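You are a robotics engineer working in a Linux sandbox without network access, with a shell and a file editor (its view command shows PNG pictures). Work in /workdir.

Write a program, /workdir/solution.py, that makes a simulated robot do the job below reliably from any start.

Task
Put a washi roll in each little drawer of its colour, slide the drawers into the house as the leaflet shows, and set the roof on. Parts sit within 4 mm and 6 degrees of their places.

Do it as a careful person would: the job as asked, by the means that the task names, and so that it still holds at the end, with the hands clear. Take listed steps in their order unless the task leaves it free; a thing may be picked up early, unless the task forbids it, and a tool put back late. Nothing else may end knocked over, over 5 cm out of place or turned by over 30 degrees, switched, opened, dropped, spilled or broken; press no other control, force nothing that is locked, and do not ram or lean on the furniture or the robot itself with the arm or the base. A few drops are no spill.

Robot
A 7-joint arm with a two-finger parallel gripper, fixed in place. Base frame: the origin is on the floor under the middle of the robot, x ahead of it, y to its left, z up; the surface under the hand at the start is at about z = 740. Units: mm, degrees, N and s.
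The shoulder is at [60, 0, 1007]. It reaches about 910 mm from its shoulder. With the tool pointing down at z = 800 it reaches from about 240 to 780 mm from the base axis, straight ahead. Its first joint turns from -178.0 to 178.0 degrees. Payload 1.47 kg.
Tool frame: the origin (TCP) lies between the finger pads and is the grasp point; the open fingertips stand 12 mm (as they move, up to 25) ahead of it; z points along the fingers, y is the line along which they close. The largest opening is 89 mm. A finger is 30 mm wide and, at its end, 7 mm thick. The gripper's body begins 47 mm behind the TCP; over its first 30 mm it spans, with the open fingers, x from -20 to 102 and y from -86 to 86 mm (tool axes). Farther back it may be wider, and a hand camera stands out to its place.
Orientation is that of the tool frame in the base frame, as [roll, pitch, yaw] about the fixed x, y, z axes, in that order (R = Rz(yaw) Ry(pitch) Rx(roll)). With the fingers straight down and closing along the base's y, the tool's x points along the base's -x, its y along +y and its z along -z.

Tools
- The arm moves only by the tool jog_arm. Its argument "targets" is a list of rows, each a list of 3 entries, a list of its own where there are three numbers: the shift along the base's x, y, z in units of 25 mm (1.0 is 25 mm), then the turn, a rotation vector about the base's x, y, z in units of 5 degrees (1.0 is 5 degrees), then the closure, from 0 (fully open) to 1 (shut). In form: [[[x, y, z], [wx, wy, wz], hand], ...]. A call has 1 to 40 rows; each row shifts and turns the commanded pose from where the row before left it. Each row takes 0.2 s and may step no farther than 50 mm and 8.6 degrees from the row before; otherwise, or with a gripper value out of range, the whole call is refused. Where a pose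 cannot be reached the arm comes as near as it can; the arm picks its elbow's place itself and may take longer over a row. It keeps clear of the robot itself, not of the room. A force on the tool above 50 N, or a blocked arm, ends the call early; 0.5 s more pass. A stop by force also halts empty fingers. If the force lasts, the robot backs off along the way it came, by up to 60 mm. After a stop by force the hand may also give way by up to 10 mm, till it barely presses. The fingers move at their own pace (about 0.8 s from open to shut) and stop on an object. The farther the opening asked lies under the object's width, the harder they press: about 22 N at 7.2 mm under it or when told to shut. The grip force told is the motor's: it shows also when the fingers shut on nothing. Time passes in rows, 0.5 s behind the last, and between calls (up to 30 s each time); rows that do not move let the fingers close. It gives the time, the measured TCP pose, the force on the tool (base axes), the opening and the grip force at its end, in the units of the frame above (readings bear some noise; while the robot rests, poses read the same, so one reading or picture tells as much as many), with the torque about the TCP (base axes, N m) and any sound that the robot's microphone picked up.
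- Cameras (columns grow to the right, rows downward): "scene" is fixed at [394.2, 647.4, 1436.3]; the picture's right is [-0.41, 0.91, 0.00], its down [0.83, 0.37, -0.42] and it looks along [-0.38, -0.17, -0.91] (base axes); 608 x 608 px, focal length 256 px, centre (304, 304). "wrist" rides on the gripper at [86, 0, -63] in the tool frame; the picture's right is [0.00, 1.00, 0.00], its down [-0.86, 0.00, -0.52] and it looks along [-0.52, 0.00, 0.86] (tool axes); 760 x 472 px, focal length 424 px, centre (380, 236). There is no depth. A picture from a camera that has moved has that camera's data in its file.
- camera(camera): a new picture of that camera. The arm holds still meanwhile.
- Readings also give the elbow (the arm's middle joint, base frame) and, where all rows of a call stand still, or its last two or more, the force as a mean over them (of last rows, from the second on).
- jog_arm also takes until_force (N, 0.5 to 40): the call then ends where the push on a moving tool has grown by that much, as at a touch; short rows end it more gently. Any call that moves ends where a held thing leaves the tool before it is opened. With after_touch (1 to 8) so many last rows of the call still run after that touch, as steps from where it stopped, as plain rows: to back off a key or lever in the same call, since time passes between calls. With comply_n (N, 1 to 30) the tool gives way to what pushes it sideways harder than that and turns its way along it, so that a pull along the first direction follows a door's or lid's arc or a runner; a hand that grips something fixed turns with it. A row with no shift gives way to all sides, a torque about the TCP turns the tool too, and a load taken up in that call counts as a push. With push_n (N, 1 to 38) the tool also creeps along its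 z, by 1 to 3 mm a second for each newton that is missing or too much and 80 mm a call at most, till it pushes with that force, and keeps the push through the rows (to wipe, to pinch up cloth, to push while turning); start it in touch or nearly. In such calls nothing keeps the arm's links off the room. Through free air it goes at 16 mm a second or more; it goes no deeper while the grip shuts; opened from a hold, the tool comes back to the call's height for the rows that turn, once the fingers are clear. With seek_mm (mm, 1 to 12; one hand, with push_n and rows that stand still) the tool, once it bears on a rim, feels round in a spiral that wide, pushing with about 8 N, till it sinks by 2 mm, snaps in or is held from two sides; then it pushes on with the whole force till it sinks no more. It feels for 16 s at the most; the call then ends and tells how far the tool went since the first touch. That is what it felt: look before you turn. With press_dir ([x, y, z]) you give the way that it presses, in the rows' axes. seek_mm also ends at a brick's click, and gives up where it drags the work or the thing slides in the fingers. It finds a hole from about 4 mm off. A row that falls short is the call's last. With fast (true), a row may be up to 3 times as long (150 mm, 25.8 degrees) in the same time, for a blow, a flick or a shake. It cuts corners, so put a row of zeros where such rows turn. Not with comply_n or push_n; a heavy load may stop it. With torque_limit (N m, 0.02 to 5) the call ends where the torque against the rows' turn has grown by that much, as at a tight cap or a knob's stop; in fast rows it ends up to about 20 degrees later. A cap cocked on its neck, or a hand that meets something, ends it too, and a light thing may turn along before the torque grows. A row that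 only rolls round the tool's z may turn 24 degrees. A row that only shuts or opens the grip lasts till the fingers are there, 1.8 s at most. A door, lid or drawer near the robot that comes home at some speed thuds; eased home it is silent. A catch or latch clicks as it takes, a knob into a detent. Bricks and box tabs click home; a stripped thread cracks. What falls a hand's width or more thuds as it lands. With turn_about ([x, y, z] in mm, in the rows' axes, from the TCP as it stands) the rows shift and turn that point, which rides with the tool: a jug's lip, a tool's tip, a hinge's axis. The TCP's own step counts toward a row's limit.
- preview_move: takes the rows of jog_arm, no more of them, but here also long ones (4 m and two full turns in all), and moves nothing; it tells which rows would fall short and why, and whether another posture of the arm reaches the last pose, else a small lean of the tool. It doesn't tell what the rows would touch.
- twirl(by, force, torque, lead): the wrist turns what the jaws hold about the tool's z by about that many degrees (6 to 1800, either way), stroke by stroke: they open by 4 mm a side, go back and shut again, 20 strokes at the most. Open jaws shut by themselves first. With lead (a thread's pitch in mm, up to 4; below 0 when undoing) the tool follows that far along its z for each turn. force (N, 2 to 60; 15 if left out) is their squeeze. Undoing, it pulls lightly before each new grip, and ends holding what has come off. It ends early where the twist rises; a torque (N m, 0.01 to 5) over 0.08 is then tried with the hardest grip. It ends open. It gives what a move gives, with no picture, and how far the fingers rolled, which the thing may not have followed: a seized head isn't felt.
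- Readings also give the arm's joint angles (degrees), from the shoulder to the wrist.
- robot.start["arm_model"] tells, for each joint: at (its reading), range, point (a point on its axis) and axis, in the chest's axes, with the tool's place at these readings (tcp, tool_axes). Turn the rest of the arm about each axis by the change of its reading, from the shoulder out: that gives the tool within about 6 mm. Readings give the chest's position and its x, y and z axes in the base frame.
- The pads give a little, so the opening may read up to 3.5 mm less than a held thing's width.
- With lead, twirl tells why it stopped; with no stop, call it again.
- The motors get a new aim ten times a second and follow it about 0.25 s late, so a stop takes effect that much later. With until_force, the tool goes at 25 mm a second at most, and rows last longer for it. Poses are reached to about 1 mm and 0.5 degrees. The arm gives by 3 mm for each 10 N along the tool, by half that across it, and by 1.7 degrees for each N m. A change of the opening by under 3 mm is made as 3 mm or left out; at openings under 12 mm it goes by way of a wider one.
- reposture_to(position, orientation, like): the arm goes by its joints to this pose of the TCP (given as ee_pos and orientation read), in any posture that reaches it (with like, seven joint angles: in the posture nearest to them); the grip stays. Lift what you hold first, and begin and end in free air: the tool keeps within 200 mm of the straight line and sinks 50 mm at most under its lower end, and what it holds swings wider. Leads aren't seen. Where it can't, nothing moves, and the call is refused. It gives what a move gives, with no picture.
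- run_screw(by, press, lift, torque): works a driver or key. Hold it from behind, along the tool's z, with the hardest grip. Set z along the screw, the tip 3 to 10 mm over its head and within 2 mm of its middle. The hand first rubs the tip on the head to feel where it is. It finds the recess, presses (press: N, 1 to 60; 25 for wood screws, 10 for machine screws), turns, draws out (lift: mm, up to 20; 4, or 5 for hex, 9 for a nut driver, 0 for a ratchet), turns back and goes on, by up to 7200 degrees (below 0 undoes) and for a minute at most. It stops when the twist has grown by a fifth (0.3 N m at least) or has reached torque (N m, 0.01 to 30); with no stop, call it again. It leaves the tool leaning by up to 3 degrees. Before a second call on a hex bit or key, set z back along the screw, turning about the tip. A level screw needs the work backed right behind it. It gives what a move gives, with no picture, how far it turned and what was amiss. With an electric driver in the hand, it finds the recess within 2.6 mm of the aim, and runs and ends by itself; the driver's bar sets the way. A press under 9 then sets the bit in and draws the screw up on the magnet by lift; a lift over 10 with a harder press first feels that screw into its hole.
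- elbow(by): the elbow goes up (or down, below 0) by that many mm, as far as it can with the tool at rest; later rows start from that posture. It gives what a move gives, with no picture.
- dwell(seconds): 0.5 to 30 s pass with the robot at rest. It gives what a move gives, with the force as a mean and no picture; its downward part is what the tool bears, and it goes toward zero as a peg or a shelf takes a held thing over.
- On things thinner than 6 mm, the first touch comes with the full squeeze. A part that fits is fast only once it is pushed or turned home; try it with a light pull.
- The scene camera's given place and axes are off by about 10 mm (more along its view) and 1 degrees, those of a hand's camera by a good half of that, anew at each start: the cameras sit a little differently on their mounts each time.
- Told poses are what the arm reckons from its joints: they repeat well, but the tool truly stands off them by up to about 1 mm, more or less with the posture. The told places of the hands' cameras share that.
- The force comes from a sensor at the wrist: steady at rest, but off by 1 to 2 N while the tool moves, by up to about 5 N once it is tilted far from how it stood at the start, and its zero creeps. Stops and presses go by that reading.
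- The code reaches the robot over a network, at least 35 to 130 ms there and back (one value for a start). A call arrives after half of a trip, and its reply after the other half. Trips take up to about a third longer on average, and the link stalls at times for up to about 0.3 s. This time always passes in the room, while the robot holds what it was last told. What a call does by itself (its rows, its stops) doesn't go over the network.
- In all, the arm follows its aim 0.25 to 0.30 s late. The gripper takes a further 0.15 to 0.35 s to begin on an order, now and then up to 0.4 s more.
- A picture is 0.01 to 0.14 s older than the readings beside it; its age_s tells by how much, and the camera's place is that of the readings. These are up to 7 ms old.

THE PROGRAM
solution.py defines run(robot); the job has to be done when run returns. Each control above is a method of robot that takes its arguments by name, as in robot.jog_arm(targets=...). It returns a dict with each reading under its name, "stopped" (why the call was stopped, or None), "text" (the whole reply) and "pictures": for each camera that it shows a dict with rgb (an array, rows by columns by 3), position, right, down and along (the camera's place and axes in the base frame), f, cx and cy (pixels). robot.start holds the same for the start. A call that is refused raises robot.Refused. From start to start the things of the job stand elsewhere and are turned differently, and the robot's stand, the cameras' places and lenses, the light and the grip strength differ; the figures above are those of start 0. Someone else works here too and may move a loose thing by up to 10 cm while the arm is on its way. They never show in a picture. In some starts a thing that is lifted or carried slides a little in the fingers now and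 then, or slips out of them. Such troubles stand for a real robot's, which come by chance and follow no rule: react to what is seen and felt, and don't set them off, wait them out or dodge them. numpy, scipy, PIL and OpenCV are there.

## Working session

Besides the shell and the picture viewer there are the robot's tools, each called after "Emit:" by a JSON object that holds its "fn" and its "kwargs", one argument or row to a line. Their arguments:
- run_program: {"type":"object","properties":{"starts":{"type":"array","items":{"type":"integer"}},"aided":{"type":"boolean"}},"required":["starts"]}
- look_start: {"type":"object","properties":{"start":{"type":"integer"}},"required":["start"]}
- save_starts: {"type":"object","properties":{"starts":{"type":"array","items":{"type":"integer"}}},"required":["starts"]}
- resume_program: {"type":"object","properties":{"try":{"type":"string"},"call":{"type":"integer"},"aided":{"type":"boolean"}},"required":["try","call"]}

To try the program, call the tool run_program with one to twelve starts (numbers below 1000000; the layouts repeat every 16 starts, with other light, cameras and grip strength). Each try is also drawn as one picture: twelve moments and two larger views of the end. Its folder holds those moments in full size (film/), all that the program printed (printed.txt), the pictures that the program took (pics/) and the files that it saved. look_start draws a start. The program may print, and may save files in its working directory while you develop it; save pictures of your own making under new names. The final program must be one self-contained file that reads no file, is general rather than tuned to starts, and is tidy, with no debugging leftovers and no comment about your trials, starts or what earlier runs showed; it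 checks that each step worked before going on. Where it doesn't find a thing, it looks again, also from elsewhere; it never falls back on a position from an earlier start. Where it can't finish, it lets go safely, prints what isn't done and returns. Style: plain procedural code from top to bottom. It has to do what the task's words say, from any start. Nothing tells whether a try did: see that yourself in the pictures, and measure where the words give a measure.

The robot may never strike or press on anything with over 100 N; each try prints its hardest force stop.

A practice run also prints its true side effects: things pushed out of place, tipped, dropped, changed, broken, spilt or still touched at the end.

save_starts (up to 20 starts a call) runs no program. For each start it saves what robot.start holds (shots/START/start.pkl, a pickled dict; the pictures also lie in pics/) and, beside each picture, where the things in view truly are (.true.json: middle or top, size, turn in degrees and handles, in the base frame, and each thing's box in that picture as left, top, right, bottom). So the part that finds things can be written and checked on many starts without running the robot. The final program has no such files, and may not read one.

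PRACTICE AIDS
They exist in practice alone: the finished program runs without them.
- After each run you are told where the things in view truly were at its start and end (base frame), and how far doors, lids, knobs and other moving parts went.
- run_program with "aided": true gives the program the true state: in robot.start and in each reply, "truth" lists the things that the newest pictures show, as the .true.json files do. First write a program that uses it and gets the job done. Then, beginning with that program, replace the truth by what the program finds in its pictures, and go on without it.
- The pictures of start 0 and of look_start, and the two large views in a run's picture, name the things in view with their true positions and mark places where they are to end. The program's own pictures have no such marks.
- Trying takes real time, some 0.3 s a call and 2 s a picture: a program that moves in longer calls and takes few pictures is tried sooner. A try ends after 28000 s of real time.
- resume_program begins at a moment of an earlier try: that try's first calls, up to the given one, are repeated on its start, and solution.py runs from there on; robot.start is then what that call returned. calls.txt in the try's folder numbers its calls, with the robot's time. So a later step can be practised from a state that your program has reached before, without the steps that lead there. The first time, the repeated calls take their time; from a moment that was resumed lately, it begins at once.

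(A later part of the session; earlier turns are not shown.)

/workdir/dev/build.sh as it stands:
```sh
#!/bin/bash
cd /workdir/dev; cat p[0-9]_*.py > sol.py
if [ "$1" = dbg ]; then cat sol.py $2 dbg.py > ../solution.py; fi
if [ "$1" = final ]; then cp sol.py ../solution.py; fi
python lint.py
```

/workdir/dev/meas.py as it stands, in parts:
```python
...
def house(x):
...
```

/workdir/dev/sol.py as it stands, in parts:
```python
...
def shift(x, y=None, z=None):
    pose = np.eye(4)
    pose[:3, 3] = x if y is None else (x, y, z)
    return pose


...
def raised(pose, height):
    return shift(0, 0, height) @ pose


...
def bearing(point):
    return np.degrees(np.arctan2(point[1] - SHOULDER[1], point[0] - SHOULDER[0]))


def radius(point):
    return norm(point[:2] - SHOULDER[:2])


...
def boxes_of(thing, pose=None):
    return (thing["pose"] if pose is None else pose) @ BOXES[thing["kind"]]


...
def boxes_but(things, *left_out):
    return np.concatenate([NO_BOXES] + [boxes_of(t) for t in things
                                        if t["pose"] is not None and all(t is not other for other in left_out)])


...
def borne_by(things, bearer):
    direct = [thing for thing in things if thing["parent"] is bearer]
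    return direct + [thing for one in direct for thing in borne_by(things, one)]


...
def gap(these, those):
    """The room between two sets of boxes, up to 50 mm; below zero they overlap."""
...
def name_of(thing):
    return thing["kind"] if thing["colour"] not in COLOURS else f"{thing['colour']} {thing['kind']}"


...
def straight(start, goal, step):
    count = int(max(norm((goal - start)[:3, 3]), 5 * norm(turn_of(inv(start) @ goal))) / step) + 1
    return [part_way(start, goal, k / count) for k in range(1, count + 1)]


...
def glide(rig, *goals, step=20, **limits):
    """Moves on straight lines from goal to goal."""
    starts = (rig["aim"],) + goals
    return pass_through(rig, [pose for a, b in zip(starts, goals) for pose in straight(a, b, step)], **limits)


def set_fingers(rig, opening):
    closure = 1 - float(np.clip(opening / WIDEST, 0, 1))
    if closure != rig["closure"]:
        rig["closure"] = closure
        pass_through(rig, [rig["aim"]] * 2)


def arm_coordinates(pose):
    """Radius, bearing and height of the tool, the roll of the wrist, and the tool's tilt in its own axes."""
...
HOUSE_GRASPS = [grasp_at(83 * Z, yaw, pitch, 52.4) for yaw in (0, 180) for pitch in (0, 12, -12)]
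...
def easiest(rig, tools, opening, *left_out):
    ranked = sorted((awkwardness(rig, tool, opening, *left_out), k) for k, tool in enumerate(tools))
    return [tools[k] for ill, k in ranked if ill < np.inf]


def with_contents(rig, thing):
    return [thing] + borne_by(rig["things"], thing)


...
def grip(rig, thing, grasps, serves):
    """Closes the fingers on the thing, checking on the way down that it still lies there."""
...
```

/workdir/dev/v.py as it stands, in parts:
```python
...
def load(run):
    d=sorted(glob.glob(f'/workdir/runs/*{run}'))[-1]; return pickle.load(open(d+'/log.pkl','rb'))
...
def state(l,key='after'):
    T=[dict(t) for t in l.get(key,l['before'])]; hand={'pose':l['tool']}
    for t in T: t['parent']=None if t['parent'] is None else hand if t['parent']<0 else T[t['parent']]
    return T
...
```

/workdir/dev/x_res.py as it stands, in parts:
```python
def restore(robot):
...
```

View /workdir/runs/029_start78/film.png

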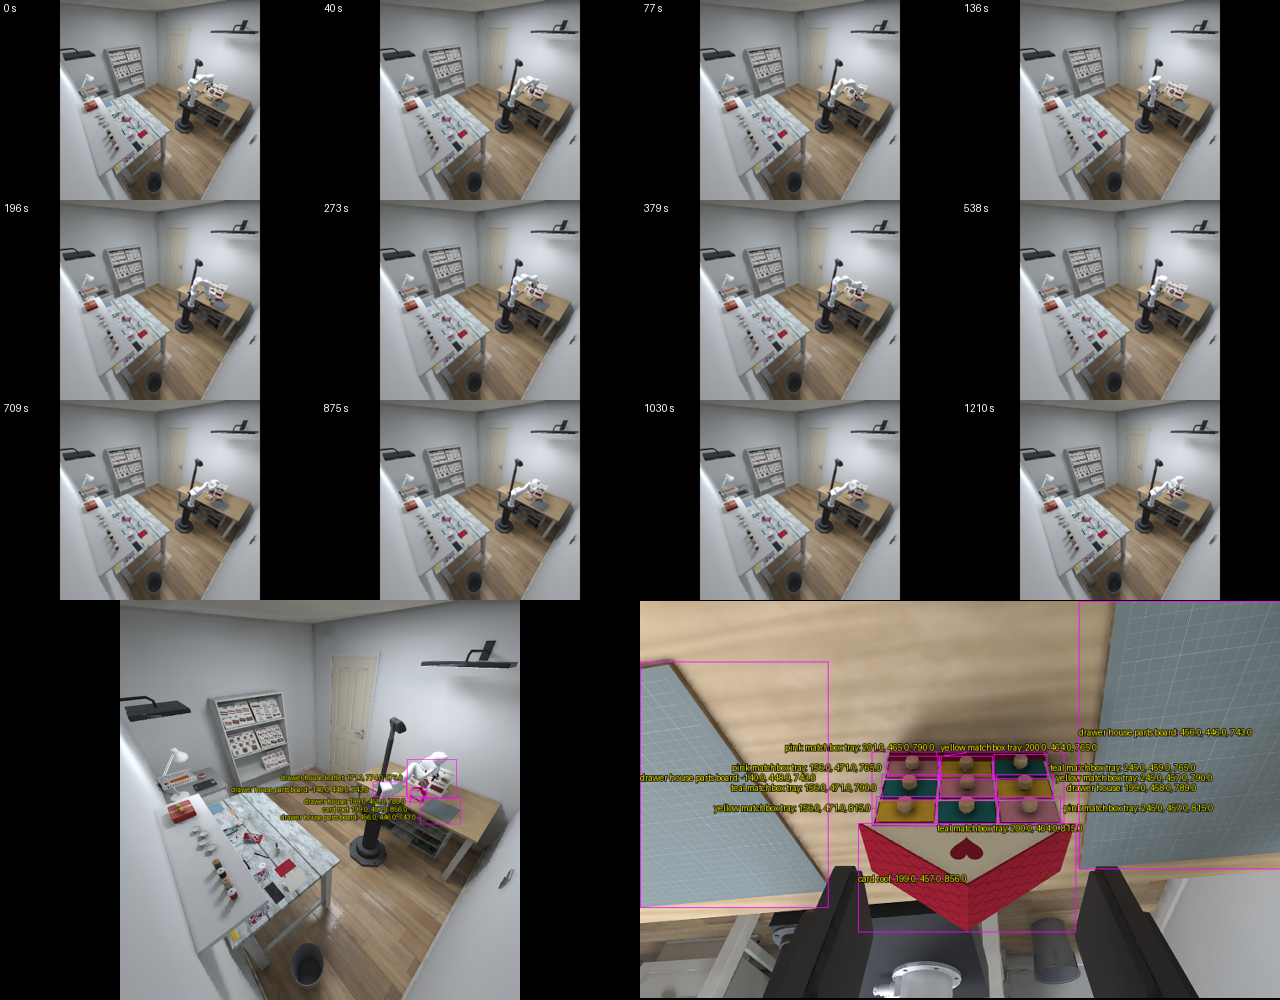

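```bash
cd /workdir/runs; grep -n -i "blocked\|near" 029_start74/calls.txt | head; ls 029_start74; grep -v "^   " 029_start74/trace.txt | head -30; echo; grep -v "^   " 029_start76/trace.txt | tail -22; echo;  grep -v "^   " 029_start78/trace.txt | tail -22; grep -c SHORT 029_*/trace.txt; wc -l 029_*/previews.txt
```

```text
calls.txt
film
film.png
log.pkl
pics
printed.txt
solution.py
trace.txt
17-17 lose teal roll [390. 643. 745.]
18-23 fill yellow [ 0.1 -0.1  2.4]
24-29 fill teal [0.6 0.6 2.3]
30-35 fill pink [ 0.5 -0.   2.1]
36-41 fill teal [-0.6 -0.2  2.6]
42-47 fill pink [-0.1  0.2  2.1]
48-53 fill yellow [-0.6  0.6  2.3]
54-59 fill pink [-0.2 -0.3  2.2]
63-65 put_down teal roll
66 straighten 50 False [-43.  -7. 118.] [52. 19. 30.]
66-71 fill teal [-0.   0.9  2.5]
72-77 fill yellow [ 0.5 -0.3  2.3]
80-81 house_stands True 8 [179.1 517.1 739.7] -151.6
82-84 enter True [179.5 516.3 740.4] -151.8
77-84 slide_in teal (0, 0)
84-85 house_stands True 25 [179.7 516.1 740. ] -151.8
85-85 stands_out (0, 0) 30.0
85-86 house_stands True 25 [179.5 516.2 740.1] -151.9
86-86 stands_out (0, 0) -1.0
89-90 house_stands True 8 [179.8 516.  739.8] -152.0
91-93 enter True [180.1 516.  740. ] -152.0
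86-93 slide_in yellow (0, 1)
93-94 house_stands True 25 [180.4 515.8 740. ] -151.8
94-94 stands_out (0, 1) 32.0
94-95 house_stands True 25 [179.9 515.7 740.1] -151.8
95-95 stands_out (0, 1) 0.0
98-99 house_stands True 8 [180.3 515.6 739.8] -151.8
100-102 enter True [181.2 515.6 740. ] -151.7
95-102 slide_in pink (0, 2)
102-103 house_stands True 25 [181.  515.2 740. ] -151.7

157-157 stands_out (1, 1) 0.0
157-157 stands_out (2, 0) 0.5
157-157 stands_out (2, 2) 0.0
157-157 stands_out (2, 1) -1.0
157 straighten 50 False [-47.  13. 106.] [36. 19. 31.]
160-161 house_stands True 10 [188.7 457.8 740. ] 49.7
161-162 lower_roof True
162-163 house_stands True 25 [188.7 456.7 740.6] 49.8
163-164 house_stands True 25 [188.7 457.  740.6] 49.7
164-164 stands_out (0, 0) -0.5
164-164 stands_out (0, 1) 1.0
164-164 stands_out (0, 2) 0.0
164-164 stands_out (1, 2) -1.0
164-164 stands_out (1, 0) 0.5
164-164 stands_out (1, 1) 0.0
164-164 stands_out (2, 0) 0.5
164-164 stands_out (2, 2) 0.0
164-164 stands_out (2, 1) -0.5
167-168 house_stands True 10 [188.5 457.9 740.2] 49.7
168-169 lower_roof True
169-170 house_stands True 25 [188.6 457.3 740.8] 49.7
164-170 set_roof [-0.1 -0.8 89.5]

174-174 stands_out (1, 1) 0.5
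174-174 stands_out (1, 2) -1.5
174-174 stands_out (1, 0) -0.5
174-174 stands_out (2, 0) -0.5
174-174 stands_out (2, 2) 0.0
174-174 stands_out (2, 1) -1.0
179-179 lose roof [355. 424. 770.]
177-179 put_down roof
179-180 house_stands True 25 [199.9 457.5 740. ] 171.3
180-180 stands_out (0, 0) 0.5
180-180 stands_out (0, 1) 0.0
180-180 stands_out (0, 2) 0.5
180-180 stands_out (1, 1) 0.0
180-180 stands_out (1, 2) -1.0
180-180 stands_out (1, 0) -1.0
180-180 stands_out (2, 0) -0.5
180-180 stands_out (2, 2) 0.0
180-180 stands_out (2, 1) -1.5
183-184 house_stands True 10 [200.1 457.3 740.1] 171.3
184-187 lower_roof True
187-188 house_stands True 25 [199.5 458.1 740.4] 171.5
180-188 set_roof [ 0.5 -0.3 89.3]
029_start74/trace.txt:0
029_start75/trace.txt:0
029_start76/trace.txt:1
029_start77/trace.txt:0
029_start78/trace.txt:0
029_start79/trace.txt:0
029_start83/trace.txt:0
029_start85/trace.txt:0
  150 029_start76/previews.txt
   93 029_start78/previews.txt
  243 total
```

```bash
cd /workdir/dev; python v.py 029_start76 list 156-170; python v.py 029_start76 158-169 sc=0.5 nc=4; cp t.png t1.png; python v.py 029_start78 list 173-188;  python v.py 029_start78 174-187 sc=0.5 nc=4; cp t.png t2.png; python v.py 029_start74 list 58-67; cat /workdir/runs/029_start74/printed.txt | head -5; cat /workdir/runs/029_start74/calls.txt | head -3
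```

```text
156 1196.1 look:881<house_stands:1303<g:1594<face_cell:1391 [442  62 923 102   0 -12] o 0.0 f [-0.8, 0.8, 0.2]
157 1208.2 look:881<grip:1096<pick:1110<set_roof:1477 [721  57 852  18  -1  10] o 70.8 f [0.4, 0.4, -0.4]
158 1209.8 look:881<grip:1096<pick:1110<set_roof:1477 [720  57 853  17   0   9] o 70.8 f [0.1, 0.7, -0.2]
159 1218.2 check_hold:1065<pick:1114<set_roof:1477<g:1594 [720  57 827  17   0   9] o 56.0 f [0.0, -0.1, -0.3]
160 1223.6 check_hold:1065<house_stands:1303<g:1594<set_roof:1483 [438  61 902  11   0   9] o 56.0 f [0.0, 0.5, -0.4]
161 1226.9 check_hold:1065<lower_roof:1461<g:1594<set_roof:1487 [473  74 897  25   0   9] o 56.0 f [-0.1, 0.3, -0.5]
162 1239.8 look:881<house_stands:1303<g:1594<face_cell:1391 [439  60 964 100   0 -12] o 65.2 f [-0.3, 0.9, 0.0]
163 1242.0 look:881<house_stands:1303<g:1594<face_cell:1391 [442  62 924 102   0 -12] o 65.2 f [-0.1, 0.6, 0.1]
164 1248.5 look:881<grip:1096<pick:1110<set_roof:1477 [478  74 944  24   1  -4] o 71.2 f [-0.2, 0.3, 0.0]
165 1250.2 look:881<grip:1096<pick:1110<set_roof:1477 [479  74 942  25   0  -4] o 71.2 f [-0.5, 0.7, 0.0]
166 1258.5 check_hold:1065<pick:1114<set_roof:1477<g:1594 [478  74 916  25   0  -4] o 56.0 f [-0.6, 0.5, -0.4]
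167 1261.3 check_hold:1065<house_stands:1303<g:1594<set_roof:1483 [439  60 904  11   0   0] o 56.0 f [-0.3, 0.6, -0.1]
168 1264.6 check_hold:1065<lower_roof:1461<g:1594<set_roof:1487 [475  74 898  25   0   1] o 56.0 f [-0.5, 0.5, -0.3]
169 1277.7 look:881<house_stands:1303<g:1594<face_cell:1391 [440  60 963 100   0 -12] o 65.2 f [-0.5, 0.7, 0.2]
173 1130.2 look:881<house_stands:1303<g:1594<face_cell:1391 [582  74 923  -7   0 -12] o 0.0 f [-0.3, 0.4, -0.1]
174 1136.5 look:881<grip:1096<pick:1110<set_roof:1477 [653  60 856  22   0   0] o 71.8 f [-0.3, 0.5, -0.2]
175 1138.1 look:881<grip:1096<pick:1110<set_roof:1477 [652  60 854  22   0   0] o 71.8 f [-0.4, 0.5, -0.5]
176 1146.6 check_hold:1065<pick:1114<set_roof:1477<g:1594 [652  60 827  22   0   0] o 56.6 f [-0.3, 0.4, -0.6]
177 1151.6 look:881<put_down:1144<g:1594<recover:1508 [516  55 831   0   0   0] o 56.6 f [-0.4, 0.2, -0.7]
178 1157.4 look:881<put_down:1150<g:1594<recover:1508 [516  55 864   0   0   0] o 65.1 f [-0.6, 0.4, -0.5]
179 1161.1 look:881<house_stands:1303<g:1594<face_cell:1391 [582  74 923  -7   0 -12] o 65.1 f [-0.2, 0.7, -0.3]
180 1167.0 look:881<grip:1096<pick:1110<set_roof:1477 [513  55 854   0   0  -1] o 71.4 f [-0.3, 0.4, -0.3]
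181 1168.7 look:881<grip:1096<pick:1110<set_roof:1477 [511  55 853   0   0   0] o 71.4 f [-0.4, 0.6, -0.5]
182 1177.0 check_hold:1065<pick:1114<set_roof:1477<g:1594 [511  55 827   0   0   0] o 56.2 f [-0.6, 0.7, -0.7]
183 1182.4 check_hold:1065<house_stands:1303<g:1594<set_roof:1483 [593  75 903  83   0   0] o 56.2 f [-0.5, 0.4, -0.7]
184 1185.6 check_hold:1065<lower_roof:1461<g:1594<set_roof:1487 [478  73 898  82   0   0] o 56.2 f [-0.3, 0.7, -0.8]
185 1191.3 check_hold:1065<lower_roof:1461<g:1594<set_roof:1487 [478  73 888  82   0   0] o 56.2 f [-0.4, 0.4, -1.0]
186 1196.8 check_hold:1065<lower_roof:1461<g:1594<set_roof:1487 [480  73 887  82   0   1] o 56.2 f [-0.3, 0.4, -0.8]
187 1209.6 look:881<house_stands:1303<g:1594<face_cell:1391 [596  75 963  -6   0 -12] o 65.1 f [-0.6, 0.3, -0.4]
58 320.7 look:881<fill:1203<g:1594<fill_next:1222 [628 109 844   8  -1   0] o 38.8 f [0.2, 0.2, 0.4]
59 325.1 look:881<look_at:960<take_next_step:1521<work:1548 [ 556   77 1024    0    0   15] o 38.8 f [-0.1, 0.3, 0.5]
60 333.0 look:881<grip:1096<pick:1110<fill:1188 [722  39 843  -6   1  12] o 43.6 f [0.4, 0.3, 0.3]
61 335.8 look:881<grip:1096<pick:1110<fill:1188 [722  39 808  -6   0  12] o 43.6 f [-0.1, 0.1, 0.5]
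62 342.3 check_hold:1065<pick:1114<fill:1188<g:1594 [722  39 816  -6   0  12] o 30.0 f [0.1, 0.2, 0.0]
63 364.6 look:881<put_down:1144<g:1594<recover:1508 [583  51 817 -45   0  12] o 29.2 f [0.2, 0.3, -0.2]
64 370.8 look:881<put_down:1150<g:1594<recover:1508 [582  51 828 -45   0  12] o 38.4 f [0.3, 0.4, 0.1]
65 374.6 look:881<look_at:960<take_next_step:1521<work:1548 [ 555   77 1024    0    0   15] o 38.4 f [0.5, 0.5, 0.2]
66 386.0 look:881<grip:1096<pick:1110<fill:1188 [587  51 845   0   0   0] o 44.4 f [0.2, -0.1, 0.2]
67 388.8 look:881<grip:1096<pick:1110<fill:1188 [587  51 809   0   0   0] o 44.4 f [0.3, 0.2, 0.1]
[17] Trouble: the teal roll isn't where it was.
STOP 63 14: the arm was blocked (arm near t [-0.8, 0.0, 0.0] head_for:831 travel:861
[63] Trouble: the arm was stopped on its way.
[105] Trouble: something is in the way.
[117] Trouble: the house can't be reached with the drawer.
1 0.1 s preview_move
2 3.9 s jog_arm
3 3.9 s camera
```

View /workdir/dev/t1.png

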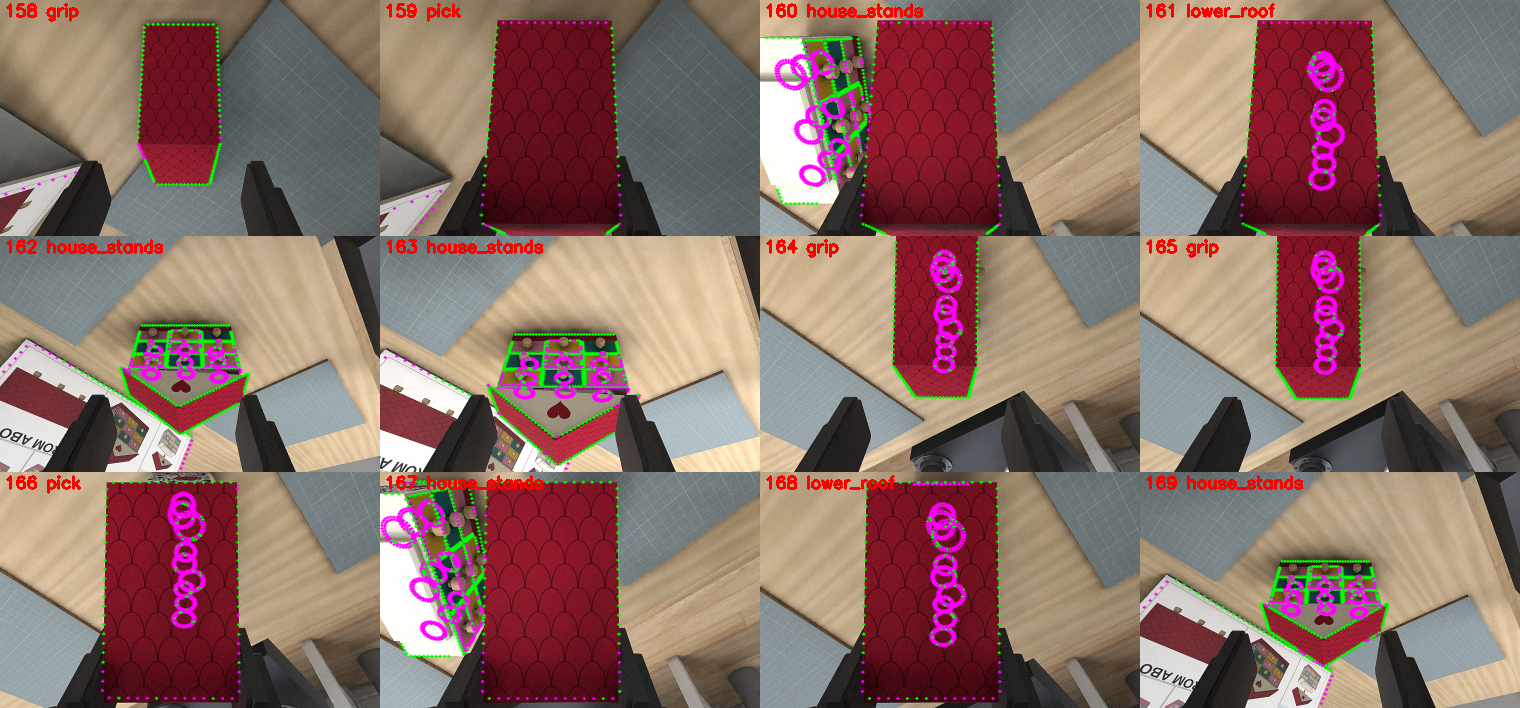

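View /workdir/dev/t2.png

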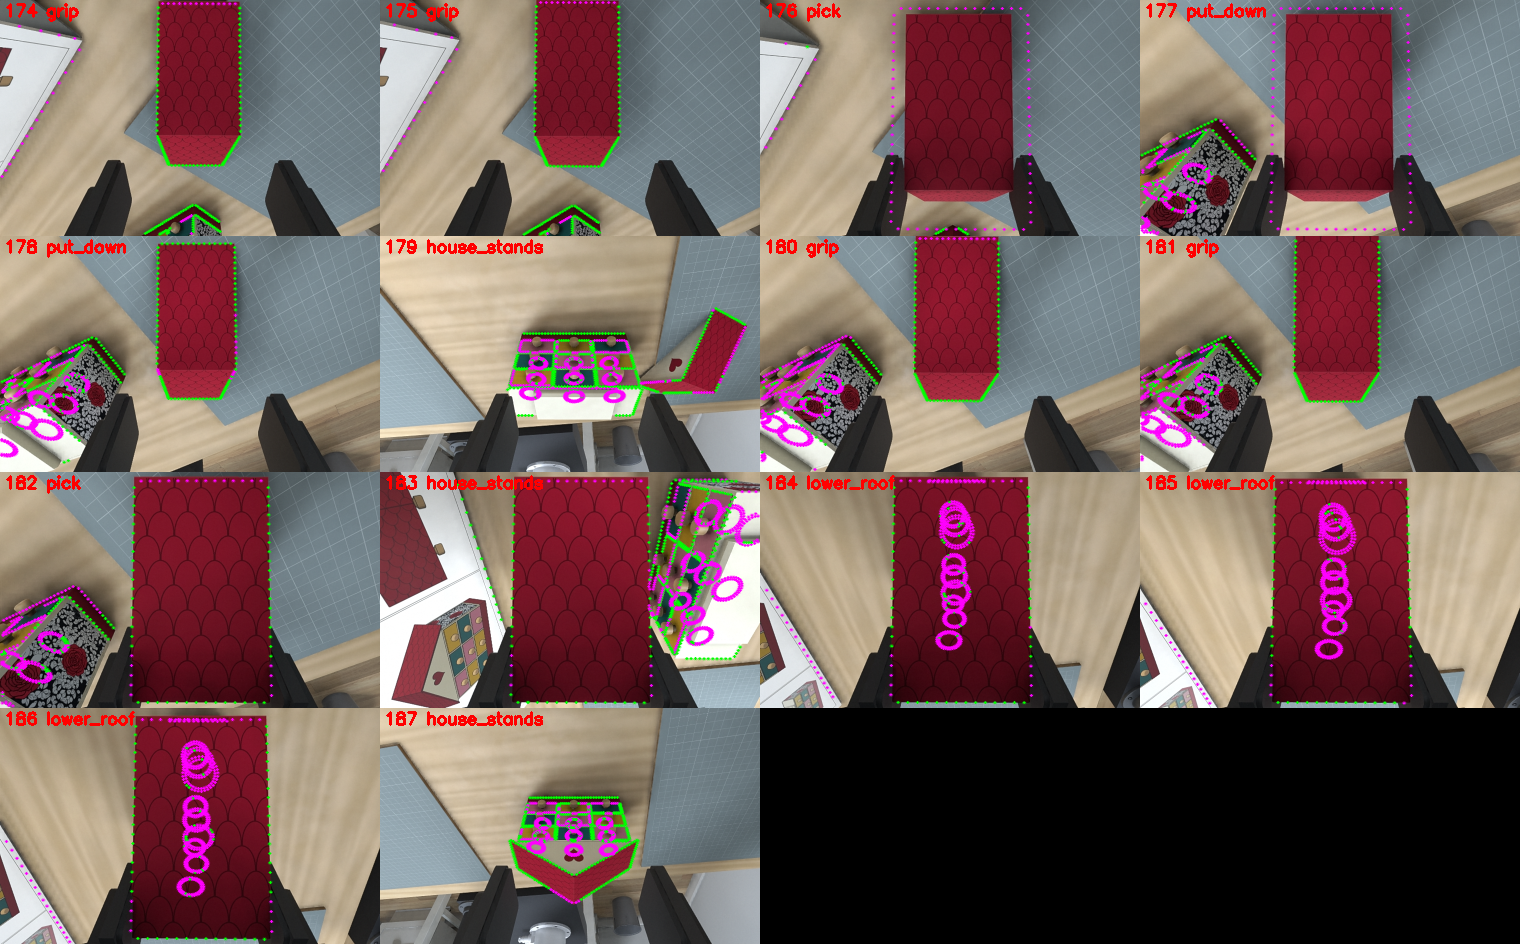

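```bash
cd /workdir/dev; python - <<'E'
from v import *
L=load('029_start74')
for i in range(52,68): print(i, L[i]['clock'], L[i]['where'][1], arm_coordinates(L[i]['tool']).round(), L[i]['joints'])
T=state(L[62])
for t in T:
    if t['kind']=='drawer' and t['colour']=='teal': print(radius(t['pose'][:3,3]), bearing(t['pose'][:3,3]), [name_of(x) for x in borne_by(T,t)])
E
awk '$2>335 && $2<372' /workdir/runs/029_start74/calls.txt; grep -h "blocked" /workdir/runs/*/printed.txt /workdir/runs/*/trace.txt| cut -c1-250 | sort | uniq -c | head -20
```

```text
52 280.4 fill:1203 [538. 113. 847.  -8.  -0.  12.] [58.4, 26.8, 56.1, 121.0, -34.9, 36.3, 15.3]
53 284.6 look_at:960 [ 555.   77. 1024.    0.   -0.   15.] [22.8, 6.2, 56.5, 108.1, -7.2, 53.4, 5.2]
54 292.2 grip:1096 [655.  39. 842.  -6.  -0.  -0.] [17.9, 48.6, 32.3, 73.1, -26.3, 65.8, 7.2]
55 294.9 grip:1096 [655.  39. 808.  -6.   0.   0.] [17.9, 50.8, 31.4, 75.0, -27.1, 61.4, 7.7]
56 301.7 pick:1114 [655.  39. 816.  -6.   0.   0.] [18.1, 50.1, 31.1, 74.9, -26.4, 62.1, 7.3]
57 313.7 fill:1194 [628. 109. 835.   8.  -0.   0.] [75.7, 49.1, 47.6, 83.0, -38.4, 64.7, 29.0]
58 320.7 fill:1203 [628. 109. 844.   8.  -1.  -0.] [75.7, 49.2, 48.6, 81.6, -38.8, 67.1, 29.0]
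59 325.1 look_at:960 [ 556.   77. 1024.    0.    0.   15.] [20.3, 7.1, 59.3, 107.7, -8.0, 53.8, 5.6]
60 333.0 grip:1096 [722.  39. 843.  -6.   1.  12.] [19.4, 54.4, 32.4, 66.4, -29.2, 54.7, 7.1]
61 335.8 grip:1096 [722.  39. 808.  -6.   0.  12.] [19.9, 56.6, 31.0, 68.2, -30.4, 50.3, 8.1]
62 342.3 pick:1114 [722.  39. 816.  -6.  -0.  12.] [20.4, 55.8, 30.5, 68.0, -29.8, 51.2, 8.0]
63 364.6 put_down:1144 [583.  51. 817. -45.  -0.  12.] [-93.8, -35.6, 136.6, 106.7, 47.2, 46.7, -79.1]
64 370.8 put_down:1150 [582.  51. 828. -45.  -0.  12.] [-93.2, -34.5, 135.8, 106.6, 46.1, 47.6, -78.3]
65 374.6 look_at:960 [ 555.   77. 1024.    0.   -0.   15.] [-43.4, -7.2, 117.7, 107.9, 8.4, 53.8, -5.6]
66 386.0 grip:1096 [587.  51. 845.   0.  -0.  -0.] [36.8, 31.0, 17.0, 96.8, -11.1, 54.1, 7.2]
67 388.8 grip:1096 [587.  51. 809.  -0.   0.   0.] [36.9, 34.0, 16.5, 98.6, -12.0, 49.2, 7.6]
439.0686408721005 122.33708654758267 []
373.6201945231 99.01802157658082 ['teal roll']
616.7929107674263 92.7793514670998 ['teal roll']
201 335.8 s jog_arm
202 335.8 s camera
203 338.3 s jog_arm
204 340.3 s jog_arm
205 342.3 s jog_arm
206 342.3 s camera
207 342.6 s preview_move
208 351.2 s jog_arm
209 355.3 s jog_arm
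210 356.9 s jog_arm
211 357.0 s preview_move
212 364.6 s jog_arm
213 364.6 s camera
214 367.2 s jog_arm
215 369.0 s jog_arm
216 370.8 s jog_arm
217 370.8 s camera
218 371.0 s preview_move
      1 STOP 195 stopped in row 20: the arm was blocked (arm near the robot's body); th [-0.9, -1.2, 0.2] ['travel:811', 'put_down:1074', 'g:1452', 'make_room:1101']
      1 STOP 63 14: the arm was blocked (arm near t [-0.8, 0.0, 0.0] head_for:831 travel:861
```

```bash
cd /workdir/dev; python v.py 029_start77 list 0-12; python v.py 029_start77 2 sc=2 nc=1 marks=0
```

```text
0 4.3 find_house:916<learn_the_table:976<take_next_step:1515<work:1548 [ 472   80 1069    0    0   22] o 88.8 f [0.1, 0.0, -0.1]
1 7.0 read_leaflet:898<learn_the_table:977<take_next_step:1515<work:1548 [ 559   80 1057    0    0   70] o 88.8 f [0.4, 0.3, -0.1]
2 8.8 read_leaflet:904<learn_the_table:977<take_next_step:1515<work:1548 [ 556   77 1056    0    0   68] o 88.8 f [0.1, 0.4, 0.1]
3 16.2 calibrate:931<learn_the_table:979<take_next_step:1515<work:1548 [438  70 916 145   0 -15] o 88.8 f [0.0, 0.1, -0.1]
4 20.0 calibrate:931<learn_the_table:979<take_next_step:1515<work:1548 [501  77 935  92   0  20] o 88.8 f [-0.1, 0.2, 0.1]
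5 23.8 calibrate:931<learn_the_table:979<take_next_step:1515<work:1548 [565  71 917  26   0 -15] o 88.8 f [0.1, -0.1, 0.0]
6 27.8 calibrate:931<learn_the_table:979<take_next_step:1515<work:1548 [468  73 932 -32   0  30] o 88.8 f [0.2, 0.0, 0.0]
7 31.8 calibrate:931<learn_the_table:979<take_next_step:1515<work:1548 [506  84 916 -81   0 -15] o 88.8 f [0.1, 0.0, -0.1]
8 35.4 calibrate:931<learn_the_table:979<take_next_step:1515<work:1548 [ 490   76  935 -149    0   10] o 88.8 f [-0.1, 0.1, 0.0]
9 43.4 look:881<survey:950<learn_the_table:980<take_next_step:1515 [ 513   38 1054    0    0   45] o 88.8 f [0.2, 0.4, -0.1]
10 46.5 look:881<survey:950<learn_the_table:980<take_next_step:1515 [ 463   38 1077    0    0   15] o 88.8 f [-0.6, 0.0, 0.0]
11 50.7 look:881<survey:950<learn_the_table:980<take_next_step:1515 [ 462   76 1077    0    0   15] o 88.8 f [-0.2, -0.2, -0.2]
12 54.1 look:881<look_at:960<take_next_step:1521<work:1548 [ 529   76 1024    0    0   15] o 88.8 f [-0.1, -0.5, -0.2]
```

View /workdir/dev/t.png

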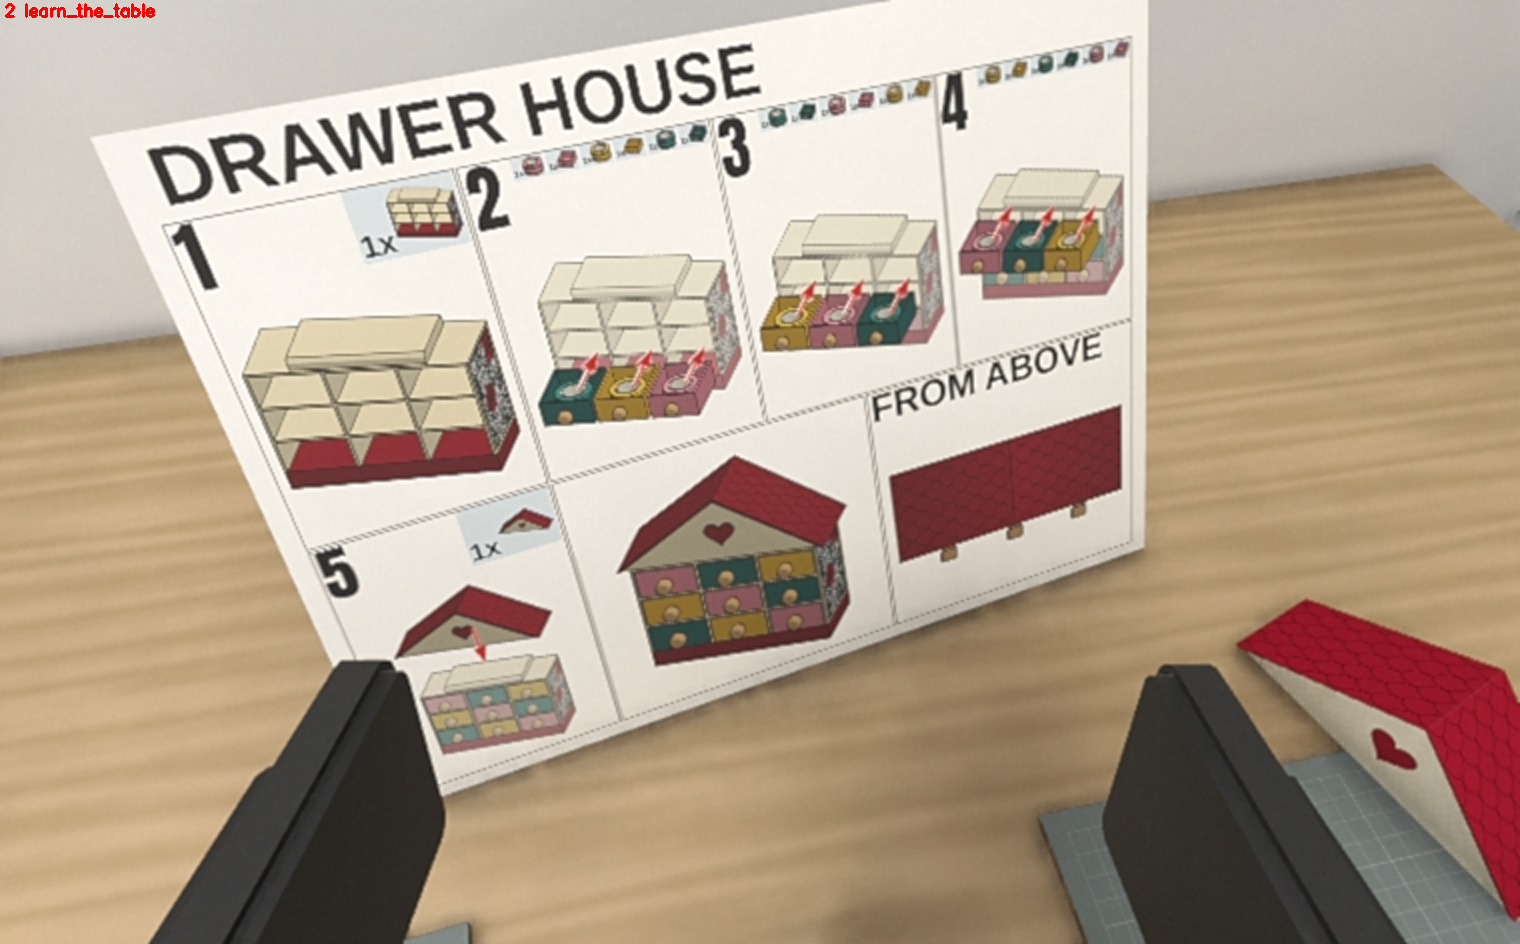

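```bash
cd /workdir/dev; cat > b_shift.py <<'E'
def run(robot):
    rig = restore(robot); house = rig["house"]; here = house["pose"]
    others = boxes_but(rig["things"], house)
    poses = [shift(x, y, 0) @ here for x, y in ((0, -75), (0, 75), (-50, -55), (50, -55), (-75, 0))]
    goal = next(p for p in poses if all(gap(boxes_of(house, on), others) > 4 for on in straight(here, p, 15)))
    grip(rig, house, HOUSE_GRASPS, lambda seat: easiest(rig, [goal @ inv(seat)], 62, *with_contents(rig, house)))
    seat = inv(rig["hand"]["pose"]) @ house["pose"]
    glide(rig, raised(goal @ inv(seat), 1), step=4, until_force=7)
    set_fingers(rig, rig["width"] + 9)
    glide(rig, raised(rig["hand"]["pose"], 90))
E
python mk.py 029_start77 12 b_shift.py; ./build.sh dbg x_res.py
```

```text
029_start77 call 39
```

Emit:
{"fn": "resume_program", "kwargs": {
  "try": "029_start77",
  "call": 39
}}

```text
start 77: the program ran to its end; ended at 77 s after 12 calls; force stops 0; side effects: none; picture: runs/030_start77/film.png
truly, at the start (base frame, mm): drawer house middle [186.0, 488.0, 789.0], turned 59.0 degrees; teal matchbox tray middle [-211.0, 408.0, 756.0], turned -21.0 degrees; teal washi roll middle [405.0, 503.0, 753.0], turned 105.0 degrees; yellow matchbox tray middle [-32.0, 315.0, 757.0], turned 48.0 degrees; yellow washi roll middle [566.0, 289.0, 751.0], turned -150.0 degrees; pink matchbox tray middle [-50.0, 551.0, 757.0], turned 3.0 degrees; pink washi roll middle [403.0, 291.0, 751.0], turned 153.0 degrees; yellow matchbox tray middle [-130.0, 356.0, 757.0], turned -172.0 degrees; yellow washi roll middle [342.0, 406.0, 753.0], turned -60.0 degrees; pink washi roll middle [585.0, 375.0, 753.0], turned -61.0 degrees; teal matchbox tray middle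 [28.0, 521.0, 757.0], turned -55.0 degrees; teal washi roll middle [346.0, 341.0, 753.0], turned 161.0 degrees; pink matchbox tray middle [-45.0, 457.0, 757.0], turned 3.0 degrees; pink washi roll middle [609.0, 448.0, 753.0], turned -106.0 degrees; teal matchbox tray middle [30.0, 406.0, 757.0], turned -97.0 degrees; teal washi roll middle [410.0, 388.0, 753.0], turned 72.0 degrees
truly, at the end (base frame, mm): drawer house middle [186.0, 411.0, 789.0], turned 59.0 degrees; teal matchbox tray middle [-211.0, 408.0, 756.0], turned -21.0 degrees; teal washi roll middle [405.0, 503.0, 753.0], turned 105.0 degrees; yellow matchbox tray middle [-32.0, 315.0, 757.0], turned 48.0 degrees; yellow washi roll middle [566.0, 289.0, 751.0], turned -150.0 degrees; pink washi roll middle [403.0, 291.0, 751.0], turned 153.0 degrees; yellow matchbox tray middle [-130.0, 356.0, 757.0], turned -172.0 degrees; yellow washi roll middle [342.0, 406.0, 753.0], turned -60.0 degrees; pink washi roll middle [585.0, 375.0, 753.0], turned -61.0 degrees; teal matchbox tray middle [28.0, 521.0, 757.0], turned -55.0 degrees; teal washi roll middle [346.0, 341.0, 753.0], turned 161.0 degrees; pink matchbox tray middle [-45.0, 457.0, 757.0], turned 3.0 degrees; pink washi roll middle [609.0, 448.0, 753.0], turned -106.0 degrees; teal matchbox tray middle [30.0, 406.0, 757.0], turned -97.0 degrees; teal washi roll middle [410.0, 388.0, 753.0], turned 72.0 degrees; yellow matchbox tray middle [-138.0, 437.0, 757.0], turned -4.0 degrees
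pictures 2 real 26
```

```bash
cd /workdir/dev; ./build.sh dbg; rm -rf old4; mkdir old4; cp p*.py dbg.py old4/
```

```text
(no output)
```

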